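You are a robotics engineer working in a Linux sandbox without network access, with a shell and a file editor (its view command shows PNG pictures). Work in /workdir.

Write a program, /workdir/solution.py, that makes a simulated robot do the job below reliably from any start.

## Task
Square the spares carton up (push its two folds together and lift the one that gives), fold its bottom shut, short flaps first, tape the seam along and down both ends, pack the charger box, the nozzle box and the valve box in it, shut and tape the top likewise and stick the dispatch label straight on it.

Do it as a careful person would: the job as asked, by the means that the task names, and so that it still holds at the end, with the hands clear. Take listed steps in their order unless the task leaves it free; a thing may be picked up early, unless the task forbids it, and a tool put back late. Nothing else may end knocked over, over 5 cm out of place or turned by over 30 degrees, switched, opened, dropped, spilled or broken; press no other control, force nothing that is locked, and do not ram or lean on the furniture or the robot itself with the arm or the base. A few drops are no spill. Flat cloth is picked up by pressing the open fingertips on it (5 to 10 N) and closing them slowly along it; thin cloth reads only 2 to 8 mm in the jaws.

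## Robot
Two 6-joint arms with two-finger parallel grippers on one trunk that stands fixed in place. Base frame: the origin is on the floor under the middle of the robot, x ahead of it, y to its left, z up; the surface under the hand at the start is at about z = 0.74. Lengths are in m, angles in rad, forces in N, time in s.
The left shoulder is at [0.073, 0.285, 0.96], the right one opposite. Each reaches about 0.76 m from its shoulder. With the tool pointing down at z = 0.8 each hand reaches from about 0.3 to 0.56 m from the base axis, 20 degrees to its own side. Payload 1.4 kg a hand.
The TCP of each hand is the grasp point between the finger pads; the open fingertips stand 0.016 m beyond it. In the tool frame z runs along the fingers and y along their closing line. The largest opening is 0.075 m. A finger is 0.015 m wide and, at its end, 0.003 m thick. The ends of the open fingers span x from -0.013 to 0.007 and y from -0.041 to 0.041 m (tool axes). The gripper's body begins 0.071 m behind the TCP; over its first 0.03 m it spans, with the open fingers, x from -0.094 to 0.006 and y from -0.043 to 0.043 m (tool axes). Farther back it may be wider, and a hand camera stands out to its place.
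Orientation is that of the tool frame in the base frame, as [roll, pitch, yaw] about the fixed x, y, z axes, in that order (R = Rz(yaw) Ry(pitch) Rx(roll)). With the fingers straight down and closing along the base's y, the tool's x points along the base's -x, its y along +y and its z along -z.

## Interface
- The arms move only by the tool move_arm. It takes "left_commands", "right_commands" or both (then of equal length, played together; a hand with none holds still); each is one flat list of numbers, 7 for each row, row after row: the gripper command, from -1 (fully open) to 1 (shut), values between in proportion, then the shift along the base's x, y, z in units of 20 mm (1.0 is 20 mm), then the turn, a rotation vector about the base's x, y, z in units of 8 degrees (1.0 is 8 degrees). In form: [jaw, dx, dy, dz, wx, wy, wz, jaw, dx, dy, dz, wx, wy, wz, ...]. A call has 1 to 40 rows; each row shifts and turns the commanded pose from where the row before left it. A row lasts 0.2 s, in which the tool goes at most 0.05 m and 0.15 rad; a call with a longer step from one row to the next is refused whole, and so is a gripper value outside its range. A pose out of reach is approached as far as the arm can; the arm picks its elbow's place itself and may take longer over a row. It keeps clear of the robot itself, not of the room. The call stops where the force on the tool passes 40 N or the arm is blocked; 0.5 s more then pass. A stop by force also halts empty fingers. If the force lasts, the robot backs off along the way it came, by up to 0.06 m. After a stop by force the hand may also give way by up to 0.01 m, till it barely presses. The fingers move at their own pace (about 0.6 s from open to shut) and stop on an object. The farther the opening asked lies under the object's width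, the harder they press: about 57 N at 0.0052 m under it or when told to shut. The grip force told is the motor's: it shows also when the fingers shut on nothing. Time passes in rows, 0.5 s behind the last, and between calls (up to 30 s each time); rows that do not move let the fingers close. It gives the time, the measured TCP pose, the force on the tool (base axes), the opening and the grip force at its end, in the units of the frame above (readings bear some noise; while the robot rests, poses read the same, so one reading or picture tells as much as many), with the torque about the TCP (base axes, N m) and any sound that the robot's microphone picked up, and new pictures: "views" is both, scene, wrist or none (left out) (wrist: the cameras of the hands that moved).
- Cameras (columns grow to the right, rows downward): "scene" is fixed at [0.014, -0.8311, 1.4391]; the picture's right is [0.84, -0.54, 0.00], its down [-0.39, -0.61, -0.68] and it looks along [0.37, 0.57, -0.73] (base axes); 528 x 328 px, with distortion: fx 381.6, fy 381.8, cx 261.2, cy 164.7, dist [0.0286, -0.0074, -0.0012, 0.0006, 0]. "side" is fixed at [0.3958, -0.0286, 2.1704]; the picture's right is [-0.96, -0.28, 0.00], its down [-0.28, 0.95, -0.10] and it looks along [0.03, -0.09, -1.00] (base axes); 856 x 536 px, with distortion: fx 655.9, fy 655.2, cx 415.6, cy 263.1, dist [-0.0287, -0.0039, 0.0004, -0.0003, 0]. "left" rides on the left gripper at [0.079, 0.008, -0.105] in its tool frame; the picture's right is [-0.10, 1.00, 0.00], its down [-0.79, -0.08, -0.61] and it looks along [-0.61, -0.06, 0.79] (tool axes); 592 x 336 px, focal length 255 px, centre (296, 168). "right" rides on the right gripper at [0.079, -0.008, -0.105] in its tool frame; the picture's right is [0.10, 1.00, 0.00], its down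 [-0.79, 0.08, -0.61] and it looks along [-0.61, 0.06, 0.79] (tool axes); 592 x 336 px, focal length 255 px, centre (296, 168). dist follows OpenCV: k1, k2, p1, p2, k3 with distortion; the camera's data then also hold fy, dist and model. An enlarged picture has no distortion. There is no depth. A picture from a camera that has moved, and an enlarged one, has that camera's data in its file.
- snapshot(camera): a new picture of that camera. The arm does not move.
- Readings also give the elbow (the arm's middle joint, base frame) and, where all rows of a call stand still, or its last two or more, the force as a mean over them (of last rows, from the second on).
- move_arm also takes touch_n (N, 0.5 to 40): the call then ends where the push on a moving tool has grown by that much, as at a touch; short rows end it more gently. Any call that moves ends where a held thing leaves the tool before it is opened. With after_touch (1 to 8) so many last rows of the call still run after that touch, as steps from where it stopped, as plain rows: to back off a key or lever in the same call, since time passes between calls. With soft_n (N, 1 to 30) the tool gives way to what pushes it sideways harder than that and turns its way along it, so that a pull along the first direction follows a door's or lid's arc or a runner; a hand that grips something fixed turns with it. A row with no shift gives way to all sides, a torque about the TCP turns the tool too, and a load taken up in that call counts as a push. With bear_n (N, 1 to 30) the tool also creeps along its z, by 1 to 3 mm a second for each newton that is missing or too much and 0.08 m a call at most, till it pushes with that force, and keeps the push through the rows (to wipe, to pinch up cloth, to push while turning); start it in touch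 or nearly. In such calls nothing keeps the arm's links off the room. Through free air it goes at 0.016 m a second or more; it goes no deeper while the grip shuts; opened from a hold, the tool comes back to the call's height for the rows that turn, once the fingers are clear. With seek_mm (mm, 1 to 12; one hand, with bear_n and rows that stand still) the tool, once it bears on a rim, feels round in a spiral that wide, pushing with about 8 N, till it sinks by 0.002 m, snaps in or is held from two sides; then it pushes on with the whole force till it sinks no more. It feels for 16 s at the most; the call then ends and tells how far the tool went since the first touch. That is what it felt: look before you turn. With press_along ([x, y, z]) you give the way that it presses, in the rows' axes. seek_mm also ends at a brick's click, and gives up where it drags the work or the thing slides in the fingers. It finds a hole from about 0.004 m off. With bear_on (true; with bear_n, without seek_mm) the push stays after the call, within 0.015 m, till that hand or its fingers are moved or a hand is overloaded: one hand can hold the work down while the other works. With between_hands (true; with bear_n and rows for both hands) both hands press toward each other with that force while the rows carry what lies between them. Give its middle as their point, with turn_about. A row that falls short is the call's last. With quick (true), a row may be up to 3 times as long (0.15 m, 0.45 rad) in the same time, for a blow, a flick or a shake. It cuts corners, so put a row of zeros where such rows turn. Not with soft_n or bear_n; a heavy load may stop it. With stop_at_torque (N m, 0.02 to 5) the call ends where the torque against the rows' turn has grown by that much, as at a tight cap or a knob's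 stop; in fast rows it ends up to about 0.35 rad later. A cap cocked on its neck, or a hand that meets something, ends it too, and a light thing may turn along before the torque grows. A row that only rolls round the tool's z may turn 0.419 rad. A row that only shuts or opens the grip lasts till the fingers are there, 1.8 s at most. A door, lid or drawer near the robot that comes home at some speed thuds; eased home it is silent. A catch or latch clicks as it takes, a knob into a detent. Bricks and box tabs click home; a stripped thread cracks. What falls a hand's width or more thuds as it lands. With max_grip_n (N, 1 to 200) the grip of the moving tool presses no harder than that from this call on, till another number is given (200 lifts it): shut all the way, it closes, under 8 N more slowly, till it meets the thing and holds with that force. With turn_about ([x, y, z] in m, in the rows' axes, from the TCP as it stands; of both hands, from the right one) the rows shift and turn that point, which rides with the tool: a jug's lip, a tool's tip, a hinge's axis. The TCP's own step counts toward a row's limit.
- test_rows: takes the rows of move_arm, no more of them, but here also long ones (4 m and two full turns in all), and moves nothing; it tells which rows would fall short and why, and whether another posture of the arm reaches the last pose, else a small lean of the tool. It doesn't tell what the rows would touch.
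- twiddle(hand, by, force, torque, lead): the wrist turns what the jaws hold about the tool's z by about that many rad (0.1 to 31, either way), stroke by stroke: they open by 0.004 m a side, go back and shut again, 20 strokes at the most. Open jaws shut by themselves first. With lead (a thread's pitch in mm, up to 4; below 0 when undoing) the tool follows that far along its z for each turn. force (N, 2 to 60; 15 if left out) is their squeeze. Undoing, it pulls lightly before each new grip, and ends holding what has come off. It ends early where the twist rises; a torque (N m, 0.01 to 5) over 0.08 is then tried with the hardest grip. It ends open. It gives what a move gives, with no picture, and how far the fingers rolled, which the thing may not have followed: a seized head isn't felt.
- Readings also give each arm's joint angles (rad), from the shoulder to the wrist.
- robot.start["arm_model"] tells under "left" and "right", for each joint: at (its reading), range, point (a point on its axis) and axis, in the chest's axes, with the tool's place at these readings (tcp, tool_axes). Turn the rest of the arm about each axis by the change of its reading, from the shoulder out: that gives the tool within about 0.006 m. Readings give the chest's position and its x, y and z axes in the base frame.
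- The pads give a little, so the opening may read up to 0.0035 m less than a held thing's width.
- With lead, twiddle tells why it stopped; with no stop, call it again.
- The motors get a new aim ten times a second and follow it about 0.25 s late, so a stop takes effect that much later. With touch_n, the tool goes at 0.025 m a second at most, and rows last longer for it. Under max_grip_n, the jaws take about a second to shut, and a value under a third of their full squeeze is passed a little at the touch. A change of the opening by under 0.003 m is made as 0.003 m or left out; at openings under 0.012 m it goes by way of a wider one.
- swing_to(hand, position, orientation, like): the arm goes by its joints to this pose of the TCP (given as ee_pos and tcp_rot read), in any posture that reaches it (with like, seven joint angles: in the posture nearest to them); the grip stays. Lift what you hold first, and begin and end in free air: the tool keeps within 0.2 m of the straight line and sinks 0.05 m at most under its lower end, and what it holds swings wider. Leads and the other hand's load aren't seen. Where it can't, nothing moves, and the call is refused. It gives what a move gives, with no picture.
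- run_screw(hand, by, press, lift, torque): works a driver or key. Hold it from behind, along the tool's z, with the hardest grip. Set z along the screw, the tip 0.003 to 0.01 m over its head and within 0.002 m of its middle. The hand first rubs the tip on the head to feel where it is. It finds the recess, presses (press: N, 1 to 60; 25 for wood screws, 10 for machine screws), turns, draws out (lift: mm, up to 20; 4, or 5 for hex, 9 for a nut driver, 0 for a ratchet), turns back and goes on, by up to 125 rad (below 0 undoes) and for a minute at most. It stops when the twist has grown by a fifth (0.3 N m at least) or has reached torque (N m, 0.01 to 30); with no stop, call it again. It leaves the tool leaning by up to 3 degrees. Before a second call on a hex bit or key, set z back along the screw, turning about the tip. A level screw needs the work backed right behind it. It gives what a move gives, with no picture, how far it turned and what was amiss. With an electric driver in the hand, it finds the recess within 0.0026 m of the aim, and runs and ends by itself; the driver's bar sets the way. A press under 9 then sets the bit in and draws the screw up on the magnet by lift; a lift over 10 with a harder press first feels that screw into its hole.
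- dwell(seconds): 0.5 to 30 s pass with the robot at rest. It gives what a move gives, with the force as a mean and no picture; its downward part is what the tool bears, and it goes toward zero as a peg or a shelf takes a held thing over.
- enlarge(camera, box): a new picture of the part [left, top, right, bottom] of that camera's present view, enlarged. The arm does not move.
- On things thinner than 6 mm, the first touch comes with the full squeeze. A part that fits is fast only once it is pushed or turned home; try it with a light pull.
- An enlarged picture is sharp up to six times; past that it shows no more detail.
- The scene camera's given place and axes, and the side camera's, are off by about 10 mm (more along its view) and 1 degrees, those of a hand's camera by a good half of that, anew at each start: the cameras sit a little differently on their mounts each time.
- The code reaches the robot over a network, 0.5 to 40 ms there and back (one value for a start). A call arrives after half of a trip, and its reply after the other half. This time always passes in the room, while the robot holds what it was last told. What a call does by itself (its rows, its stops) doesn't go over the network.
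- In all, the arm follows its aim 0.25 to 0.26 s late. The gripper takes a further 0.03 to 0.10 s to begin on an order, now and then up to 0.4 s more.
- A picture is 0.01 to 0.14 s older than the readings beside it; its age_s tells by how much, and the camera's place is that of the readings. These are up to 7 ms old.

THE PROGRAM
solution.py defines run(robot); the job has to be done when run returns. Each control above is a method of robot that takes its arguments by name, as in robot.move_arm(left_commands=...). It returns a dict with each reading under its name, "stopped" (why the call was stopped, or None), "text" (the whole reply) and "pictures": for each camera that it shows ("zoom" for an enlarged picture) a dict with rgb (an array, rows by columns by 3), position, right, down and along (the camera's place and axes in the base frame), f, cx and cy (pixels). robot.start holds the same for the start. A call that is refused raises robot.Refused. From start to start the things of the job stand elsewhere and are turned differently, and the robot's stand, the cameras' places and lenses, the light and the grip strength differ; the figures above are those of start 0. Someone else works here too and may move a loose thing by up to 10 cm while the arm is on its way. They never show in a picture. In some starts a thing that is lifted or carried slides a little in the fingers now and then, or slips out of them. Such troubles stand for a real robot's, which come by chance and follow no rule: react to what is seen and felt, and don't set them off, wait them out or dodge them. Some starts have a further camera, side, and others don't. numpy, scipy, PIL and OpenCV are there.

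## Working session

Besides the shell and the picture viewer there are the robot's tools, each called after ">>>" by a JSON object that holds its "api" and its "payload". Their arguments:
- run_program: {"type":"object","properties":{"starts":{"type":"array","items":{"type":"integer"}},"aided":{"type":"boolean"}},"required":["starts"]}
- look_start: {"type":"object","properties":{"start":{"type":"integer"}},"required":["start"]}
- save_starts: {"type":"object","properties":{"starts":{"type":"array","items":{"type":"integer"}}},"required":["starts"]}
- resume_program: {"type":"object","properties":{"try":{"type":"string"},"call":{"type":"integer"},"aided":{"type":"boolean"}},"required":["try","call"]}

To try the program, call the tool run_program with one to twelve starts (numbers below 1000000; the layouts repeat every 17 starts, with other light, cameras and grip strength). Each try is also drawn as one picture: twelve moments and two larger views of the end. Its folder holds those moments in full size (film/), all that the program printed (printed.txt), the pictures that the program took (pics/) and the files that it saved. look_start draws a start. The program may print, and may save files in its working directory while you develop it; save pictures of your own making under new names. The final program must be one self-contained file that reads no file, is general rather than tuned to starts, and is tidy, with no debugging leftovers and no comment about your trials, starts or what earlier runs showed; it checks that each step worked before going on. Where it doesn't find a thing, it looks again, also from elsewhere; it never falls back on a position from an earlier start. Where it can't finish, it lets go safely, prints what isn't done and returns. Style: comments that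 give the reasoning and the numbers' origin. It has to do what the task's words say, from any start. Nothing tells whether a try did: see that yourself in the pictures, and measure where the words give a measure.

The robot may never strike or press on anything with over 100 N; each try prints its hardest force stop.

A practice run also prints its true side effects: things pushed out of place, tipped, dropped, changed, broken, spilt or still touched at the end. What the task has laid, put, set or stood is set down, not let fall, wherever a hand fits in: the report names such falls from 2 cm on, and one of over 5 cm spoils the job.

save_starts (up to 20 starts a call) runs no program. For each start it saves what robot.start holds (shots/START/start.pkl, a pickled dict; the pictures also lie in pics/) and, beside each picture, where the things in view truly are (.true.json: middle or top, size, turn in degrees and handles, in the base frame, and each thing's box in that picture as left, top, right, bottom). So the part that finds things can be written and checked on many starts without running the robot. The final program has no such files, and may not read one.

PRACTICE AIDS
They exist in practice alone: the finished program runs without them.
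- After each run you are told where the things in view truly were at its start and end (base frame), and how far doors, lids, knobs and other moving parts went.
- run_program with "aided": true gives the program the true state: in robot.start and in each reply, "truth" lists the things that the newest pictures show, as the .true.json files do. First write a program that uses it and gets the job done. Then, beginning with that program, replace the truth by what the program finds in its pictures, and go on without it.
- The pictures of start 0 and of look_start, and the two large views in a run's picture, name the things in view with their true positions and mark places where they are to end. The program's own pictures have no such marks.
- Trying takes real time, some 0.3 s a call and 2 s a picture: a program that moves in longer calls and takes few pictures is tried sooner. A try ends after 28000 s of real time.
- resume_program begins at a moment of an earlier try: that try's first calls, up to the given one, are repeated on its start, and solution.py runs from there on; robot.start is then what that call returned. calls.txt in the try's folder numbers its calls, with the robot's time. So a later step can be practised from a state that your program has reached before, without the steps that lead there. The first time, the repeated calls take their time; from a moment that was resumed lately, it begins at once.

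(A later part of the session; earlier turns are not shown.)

>>> {"api": "resume_program", "payload": {"try": "068_start13", "call": 410, "aided": true}}

```text
start 13: the program ran to its end; ended at 662 s after 124 calls; force stops 0; side effects: none; picture: runs/069_start13/film.png
truly, at the start (base frame, m): spares carton middle [0.416, -0.183, 0.742], turned -78.0 degrees; charger box middle [0.542, 0.272, 0.76], turned 33.0 degrees; spares carton inside top [0.373, -0.193, 0.828], turned -78.0 degrees; nozzle box middle [0.34, 0.076, 0.756], turned -5.0 degrees; valve box middle [0.349, 0.194, 0.758], turned 171.0 degrees; dispatch label middle [0.598, 0.122, 0.815], turned -84.0 degrees; spares carton left bottom flap middle [0.321, -0.168, 0.749], turned to 0.0 degrees (shut 90.0, open 0.0); spares carton front bottom flap middle [0.325, -0.203, 0.742], turned to 0.0 degrees (shut 90.0, open 0.0); spares carton left wall middle [0.409, -0.149, 0.749], turned to 2.0 degrees (shut 90.0, open 0.0); spares carton left top flap middle [0.497, -0.13, 0.749], turned to 0.0 degrees (shut 90.0, open 0.0); spares carton back bottom flap middle [0.36, -0.369, 0.752], turned to 0.0 degrees (shut 90.0, open 0.0); spares carton front top flap middle [0.508, -0.164, 0.742], turned to 0.0 degrees (shut 90.0, open 0.0); spares carton back wall middle [0.452, -0.349, 0.752], turned to 178.0 degrees (shut 90.0, open 0.0); spares carton right bottom flap middle [0.371, -0.403, 0.745], turned to -0.0 degrees (shut 90.0, open 0.0); spares carton right wall middle [0.459, -0.384, 0.745], turned to 2.0 degrees (shut 90.0, open 0.0); spares carton back top flap middle [0.543, -0.33, 0.752], turned to 0.0 degrees (shut 90.0, open 0.0)
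truly, at the end (base frame, m): spares carton middle [0.488, -0.177, 0.792], turned -66.0 degrees; charger box middle [0.387, -0.261, 0.767], turned -63.0 degrees; nozzle box middle [0.454, -0.224, 0.763], turned -66.0 degrees; valve box middle [0.407, -0.278, 0.805], turned 25.0 degrees; dispatch label middle [0.598, 0.122, 0.815], turned -84.0 degrees; spares carton right top flap middle [0.459, -0.326, 0.882], turned to -1.5 degrees (shut 90.0, open 0.0); spares carton back top flap middle [0.331, -0.249, 0.886], turned to 0.8 degrees (shut 90.0, open 0.0); spares carton front top flap middle [0.491, -0.176, 0.886], turned to -4.7 degrees (shut 90.0, open 0.0); spares carton left top flap middle [0.36, -0.103, 0.882], turned to 1.1 degrees (shut 90.0, open 0.0); spares carton right wall middle [0.458, -0.325, 0.792], turned to 89.2 degrees (shut 90.0, open 0.0); spares carton back wall middle [0.33, -0.25, 0.792], turned to 90.8 degrees (shut 90.0, open 0.0); spares carton right bottom flap middle [0.441, -0.285, 0.746], turned to 89.8 degrees (shut 90.0, open 0.0); spares carton back bottom flap middle [0.37, -0.232, 0.742], turned to 90.1 degrees (shut 90.0, open 0.0); spares carton front bottom flap middle [0.449, -0.195, 0.742], turned to 90.1 degrees (shut 90.0, open 0.0); spares carton left wall middle [0.36, -0.102, 0.792], turned to 89.2 degrees (shut 90.0, open 0.0); spares carton left bottom flap middle [0.378, -0.141, 0.746], turned to 89.9 degrees (shut 90.0, open 0.0)
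truly, parts that move: spares carton left bottom flap turns from 90 (shut) to 0 (open) degrees: 0 at the start, 0 to 89.9 on the way, 89.9 at the end; spares carton front bottom flap turns from 90 (shut) to 0 (open) degrees: 0 at the start, 0 to 90.2 on the way, 90.1 at the end; spares carton left wall turns from 90 (shut) to 0 (open) degrees: 2 at the start, 2 to 89.2 on the way, 89.2 at the end; spares carton left top flap turns from 90 (shut) to 0 (open) degrees: 0 at the start, 0 to 1.2 on the way, 1.1 at the end; spares carton back bottom flap turns from 90 (shut) to 0 (open) degrees: 0 at the start, 0 to 90.1 on the way, 90.1 at the end; spares carton front top flap turns from 90 (shut) to 0 (open) degrees: 0 at the start, -15.7 to 1.4 on the way, -4.7 at the end; spares carton back wall turns from 90 (shut) to 0 (open) degrees: 178 at the start, 90.8 to 178 on the way, 90.8 at the end; spares carton right bottom flap turns from 90 (shut) to 0 (open) degrees: -0 at the start, -0 to 89.9 on the way, 89.8 at the end
```

```bash
cd /workdir; dev/T 069 50 | sed -E 's/\| sh .*wall/|/; s/ \| \|$//'; ls runs/069_start13/pics | grep -E "right.png" | tail -12 | tr '\n' ' '
```

```text
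== 069_start13
416 refresh charger box x 0.532 y 0.278 yaw -148 (0.52 102) | cha -10,6,-1(0.52 102)
416 box charger box right [0.06 40 1 16 0 ] (180, 12) -4.693
416 relay 0.465 0.005 -10 (180, 0) 1
421 glance charger box x 0.535 y 0.279 yaw -148 (0.61 135) | cha -7,7,-1(0.61 135)
425 take [0.005 -0.002 0.004] |(0.479,-0.169,0.792) yaw -64 |
431 held slid [4 1 6] turned [-0 -1 0] (0.63 43) | vs truth [-4 1 -4]
435 down [-0.002 0.002 -0.005] |(0.479,-0.169,0.792) yaw -64 | l [-2 2 -5] [0 0 -1]
444 refresh charger box x 0.457 y 0.008 yaw -11 (0.52 121) | cha -10,4,-1(0.52 121)
444 box right [0.045 16 1 10 0 ] (0, 0) 0.996
449 glance charger box x 0.466 y 0.002 yaw -11 (0.54 86) | cha 0,-1,-1(0.54 86)
453 take [0.001 0.001 -0.001] |(0.479,-0.169,0.792) yaw -64 |
459 glance carton -1 2 near -4 far -4 x 0.398 y -0.210 yaw -63 shear 89 sealed 1 (0.56 175) |(0.479,-0.169,0.792) yaw -64
459 glance gun x 0.503 y -0.571 yaw 81 (0.55 41) | gun 14,-1,35(0.55 41)
462 held slid [4 -1 -4] turned [-0 -0 -0] (0.87 81) | vs truth [-6 -2 -0]
466 down [-0.003 0.005 -0.002] |(0.488,-0.177,0.792) yaw -66 | r [-3 5 -2] [0 -1 -1]
469 DONE 
469 cpu 7
476 refresh nozzle box x 0.335 y 0.077 yaw -7 (0.43 84) | noz -4,1,-2(0.43 84)
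476 box nozzle box right [0.03 16 1 10 0 ] (0, 0) 1.0
481 glance nozzle box x 0.335 y 0.077 yaw -6 (0.83 124) | noz -4,0,-1(0.83 124)
485 take [-0.002 -0.002 -0.004] |(0.488,-0.177,0.792) yaw -66 |
491 glance carton -2 0 near -2 far -4 x 0.406 y -0.215 yaw -66 shear 89 sealed 1 (0.54 160) |(0.488,-0.177,0.792) yaw -66
494 held slid [-5 -1 -8] turned [-0 -1 0] (0.95 70) | vs truth [-6 -2 -1]
498 down [-0.005 -0.001 -0.003] |(0.488,-0.177,0.792) yaw -66 | r [-5 -1 -3] [0 0 -1]
501 DONE 
501 cpu 11
508 refresh valve box x 0.345 y 0.193 yaw -99 (0.56 106) | val -3,0,-0(0.56 106)
508 box valve box right [0.06 40 1 4 0 ] (180, 0) 1.0
513 glance valve box x 0.344 y 0.199 yaw -99 (0.55 51) | val -4,4,-0(0.55 51)
517 take [0.001 0.002 -0 ] |(0.488,-0.177,0.792) yaw -66 |
523 glance carton -2 0 near -2 far -4 x 0.405 y -0.215 yaw -66 shear 89 sealed 1 (0.48 149) |(0.488,-0.177,0.792) yaw -66
526 held slid [2 -0 -6] turned [-0 -1 0] (0.83 44) | vs truth [-4 -2 -1]
530 down [-0.003 0.002 -0.003] |(0.488,-0.177,0.792) yaw -66 | r [-3 2 -3] [0 -1 -2]
533 DONE 
533 cpu 15
502_right.png 512_right.png 515_right.png 526_right.png 536_right.png 546_right.png 549_right.png 559_right.png 569_right.png 579_right.png 582_right.png 593_right.png 
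```

```bash
cd /workdir; dev/S 069 512 515 546 582 593 film.png >/dev/null; dev/S 069 512 546 582 593
```

```text
['512_right.png', '546_right.png', '582_right.png', '593_right.png']
```

View /workdir/pics/a.png

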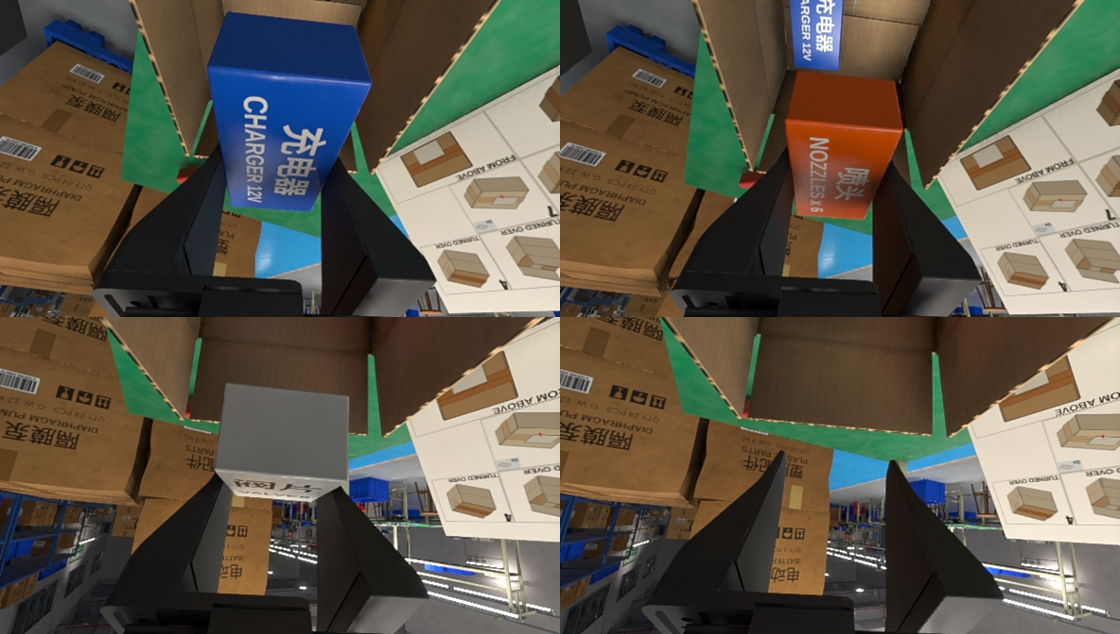

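```bash
cd /workdir && wc -l src/*.py && cat dev/R && cat dev/h.py
```

```text
   115 src/a_base.py
   404 src/b_arm.py
   261 src/c_vision.py
   163 src/d_things.py
   347 src/e_look.py
   273 src/f_square.py
   186 src/g_flaps.py
   223 src/h_tape.py
   198 src/i_pack.py
    13 src/z_job.py
  2183 total
#!/bin/bash
# R STATE 'python body' : writes a dev solution.py that restores STATE (or begins, with -)
if [ "$1" = - ]; then init='b,d=begin(robot)'; else init="b,d=restore(robot,'$1.pkl')"; fi
cat > /workdir/solution.py <<F
import sys; sys.path.insert(0,'/workdir/dev')
from h import *
def run(robot):
    try: $init
    except Trouble: return
    def body():
$(echo "$2" | sed 's/^/        /')
    try: body()
    except Trouble: d.log('FAILED'); dump(b)
    except Exception: d.log(traceback.format_exc()[-900:])
F
"""dev harness: builds src/*.py into the module job, logs, pickles"""
import os
os.environ.setdefault('OPENBLAS_NUM_THREADS','1'); os.environ.setdefault('OMP_NUM_THREADS','1')
import sys,glob,pickle,time,types,json,traceback,hashlib
SRC=''.join(open(f).read() for f in sorted(glob.glob('/workdir/src/*.py')))
INRUN='/runs/' in os.getcwd()
path=os.path.abspath('job_src.txt') if INRUN else '/tmp/job_src.py'
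open(path,'w').write(SRC)
job=types.ModuleType('job'); sys.modules['job']=job; exec(compile(SRC,path,'exec'),job.__dict__)
from job import *
cv2.setNumThreads(1)
np.set_printoptions(precision=3,suppress=True,linewidth=220,legacy='1.25')
Top=[c for c in job.__dict__.values() if isinstance(c,type) and issubclass(c,Bench)][-1]
def things(r): return {t['name'].replace('spares carton','c'):t for t in r.get('truth') or []}
VERBOSE=[0]; DEV=[]
class Dev:
    """wraps the robot: counts calls, keeps the truth, logs"""
    def __init__(s,robot,n=0):
        s.robot=robot; s.start=robot.start; s.Refused=robot.Refused; s.n=n; s.T=things(robot.start); s.fresh=set(s.T); s.t=robot.start.get('time_s',0); s.f=open('log.txt','w') if INRUN else sys.stdout; s.last=robot.start; DEV.append(s)
    def log(s,*a): print(f'[{s.n} {s.t:.0f}s]',*a,file=s.f); s.f.flush()
    def __getattr__(s,name):
        def call(**k):
            r=getattr(s.robot,name)(**k); s.n+=1; s.t=r.get('time_s',s.t); s.last=r
            if name in('snapshot','enlarge'): t=things(r); s.T.update(t); s.fresh=set(t)
            x=[l[:90] for l in r['text'].split('\n') if l.lower().startswith(('heard','sound'))]+[l[:5]+l[l.find('(row'):][:110] for l in r['text'].split('\n') if 'out of reach' in l]
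            if VERBOSE[0] and name=='move_arm': s.log([l for l in r['text'].split('\n') if not l.startswith(('left_','right_','time_s','chest'))])
            if x: s.log('  ',x)
            return r
        return call
def dump(b,name=None):
    r=b.rig.robot; b.rig.robot=None
    for v in b.first.values(): v.maps={}
    try: pickle.dump((b.__dict__,r.n,r.T),open(name or f'state_{r.n}.pkl','wb'))
    finally: b.rig.robot=r
def old(b):
    c=b.things['carton']; b.__dict__.setdefault('packed',[])
    if 'rests' in c: r=c.pop('rests'); c.update(lying=r=='lying',sealed=r=='base')
def restore(robot,name):
    D,n,T=pickle.load(open(name if name[0]=='/' else '/workdir/runs/'+name,'rb')); b=Top.__new__(Top); b.__dict__.update(D)
    old(b); d=Dev(robot,n); d.T=dict(T,**d.T); b.rig.robot=d; b.rig.read(robot.start); return b,d
def begin(robot):
    """a bench after its survey, from the cache if this start was surveyed before"""
    d=Dev(robot); b=Top(d); f='/workdir/dev/cache/'+hashlib.md5(np.round(robot.start['pictures']['scene']['position'],4).tobytes()).hexdigest()[:8]+'.pkl'
    if os.path.exists(f):
        b.things,e,b.table_edge,T=pickle.load(open(f,'rb')); b.unseen=[]; old(b); d.T=dict(T,**d.T)
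        for k in e: b.errors[k][:]=e[k]
    else:
        b.survey(); pickle.dump((b.things,b.errors,b.table_edge,d.T),open(f,'wb')); d.log(compare(b,d.T),'edge %.3f'%b.table_edge)
    return b,d
JLOG=[]
_call=Rig.call
def call(r,control,**k):
    o=_call(r,control,**k)
    if control=='move_arm' and INRUN:
        for a in r.arms.values():
            if a.name+'_commands' in k: JLOG.append((r.robot.n,a.name,a.solve(*a.command)[0],a.q,a.aim,a.drift.copy(),a.bias.copy(),a.push,a.weight,sys._getframe(2).f_code.co_name))
        if len(JLOG)%20<2: pickle.dump(JLOG,open('joints.pkl','wb'))
    return o
Rig.call=call
def cstr(T,fresh=None):
    g=lambda n:(T['c '+n]['now'] if 'c '+n in T and (fresh is None or 'c '+n in fresh) else None)
    f=lambda v:'-' if v is None else '%.0f'%v if abs(v)>9 or abs(v)<1 else '%.1f'%v
    t=T.get('c') if fresh is None or 'c' in fresh else None
    sh=[v for v in(g('left wall'),g('right wall')) if v is not None]
    o='sh '+f(sh[0] if sh else None)
    for e in('bottom','top'): o+=' %s '%e[0]+','.join(f(g(f'{k} {e} flap')) for k in('left','right','front','back'))
    if t: o+=' wall(%.3f,%.3f,%.3f) yaw %.0f tilt %.0f'%(*t['centre'],t['yaw'],t['tilt'])
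    return o
def note(b,*a,truth=True):
    d=b.rig.robot; o=''
    if truth and INRUN and d.start.get('truth') is not None:
        d.snapshot(camera='side' if 'side' in b.first else 'scene'); o=cstr(d.T,d.fresh)
    d.log(*[round(x,3) if isinstance(x,float) else x for x in a],'|',o,'|',*['%s miss%s felt%s'%(h[0],np.round(r.miss()*1e3).astype(int),np.round(r.felt()).astype(int)) for h,r in b.arms.items() if r.push.any()])
Bench.note=note
def vstr(f): return ' '.join('%s %s'%(k,('%.3f' if k in'xy' else '%.0f')%v) for k,v in f.items() if isinstance(v,(int,float)) and v)+' (%.2f %d)'%(getattr(f,'support',0),getattr(f,'count',0))
_refit=Bench.refit
def refit(b,name,views,*a,**k):
    old=b.things[name]; ok=_refit(b,name,views,*a,**k); f=b.things[name]; d=b.rig.robot; who=sys._getframe(1).f_code.co_name
    if who=='glance' and (name!=sys._getframe(1).f_locals['target']) and np.hypot(f['x']-old['x'],f['y']-old['y'])<.008: return ok
    d.log(who,name,vstr(f) if ok else 'NOT FOUND','|',cstr(d.T,d.fresh) if name=='carton' else compare(b,d.T,name))
    if INRUN:
        for v in views: v.maps={}
        pickle.dump((name,old,f,views,d.T),open(f'fit_{d.n}{name[0]}.pkl','wb'))
    return ok
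Bench.refit=refit
def compare(b,T,only=None):
    o=[]
    for n,tn,dy,per in(('gun','red tape gun',0,360),('feeder','dispatch label',90,360),('leaflet','carton leaflet',90,360),('charger box',0,0,180),('nozzle box',0,0,180),('valve box',0,90,180)):
        t=T.get(tn or n); v=b.things.get(n)
        if only and n!=only: continue
        if t and v: o.append('%s %d,%d,%.0f(%.2f %d)'%(n[:3],(v['x']-t['centre'][0])*1e3,(v['y']-t['centre'][1])*1e3,wrap(v['yaw']-t['yaw']-dy,per),getattr(v,'support',0),getattr(v,'count',0)))
        elif not v: o.append(n[:3]+' MISSING')
    return ' '.join(o)
def steps(b,d,*names):
    """run steps, saving the state after each"""
    try:
        for n in names:
            getattr(b,n)() if isinstance(n,str) else n(); dump(b); d.log('DONE',n if isinstance(n,str) else '')
    finally: d.log('cpu %.0f'%time.process_time())
def why(b,hand,ways,*without,touched=(),beside=None):
    a=b.arms[hand]; o=[]
    for i,w in enumerate(ways):
        q,sp=a.joints(w); m=np.minimum(q-RANGE[:,0],RANGE[:,1]-q)-vec(0,0,0,0,.25,0); S=a.spheres(q,ways[0].jaw)
        body=np.delete(S,15+np.flatnonzero(hand_spheres(0)[:,2]>TIP-.04),axis=0)
        g={n:min(k.gap(S).min() for k in obstacle(n,v)) for n,v in b.things.items() if n not in without}
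        g.update(table=(body[:,2]-body[:,3]).min()-TABLE,self=sphere_gap(S[15:],S[:9]),body=min(k.gap(S[3:]).min() for k in BODY))
        if len(touched): g['touched']=min(k.gap(body).min() for k in touched)
        if beside: ot=b.arms[HANDS[hand=='left']]; bw=beside[min(i,len(beside)-1)]; g['arm']=sphere_gap(S,ot.spheres(ot.joints(bw)[0],beside[0].jaw))
        n=min(g,key=g.get); o.append('J%d %.2f%s %s %d'%(m.argmin()+1,m.min(),' reach %.3f'%sp if sp<.03 else '',n[:5],g[n]*1e3))
    return ' | '.join(o)

_init=Trouble.__init__
def tinit(s,*a):
    _init(s,*a)
    if DEV: DEV[-1].log('trouble:',str(a[0])[:110],[f'{f.name}:{f.lineno}' for f in traceback.extract_stack()[:-1] if 'job_src' in f.filename][-4:])
Trouble.__init__=tinit

SPLIT=[0]
_move=Rig.move
def move(r,speed=.1,swivel=35,rate=20,wait=0,**ways):
    n=max(len(w) if isinstance(w,list) else 1 for w in ways.values())
    if not SPLIT[0] or n==1: return _move(r,speed,swivel,rate,wait,**ways)
    ways={k:w if isinstance(w,list) else [w] for k,w in ways.items()}
    for i in range(n):
        _move(r,speed,swivel,rate,wait*(i==n-1),**{k:w[min(i,len(w)-1)] for k,w in ways.items()}); SPLIT[0].note('  .',i)
Rig.move=move

def note_gun(b,f,views,hand):
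    d=b.rig.robot; p,R,_=b.arms[hand].true(); o,a=held(f); n=min([n for n in ('red tape gun',*BOXES) if n in d.T],key=lambda n:norm(d.T[n]['centre']-p),default=None); t=d.T.get(n)
    d.log('held slid',np.round(f['slid']*1e3),'turned',np.round(np.degrees(f['turned'])),'(%.2f %d)'%(f.support,f.count),'| vs truth',np.round((p+R@o-t['centre'])*1e3) if t and n in d.fresh else '-')
    if INRUN:
        for v in views: v.maps={}
        pickle.dump((f,views,d.T),open(f'gun_{d.n}.pkl','wb'))
Bench.note_gun=note_gun
```

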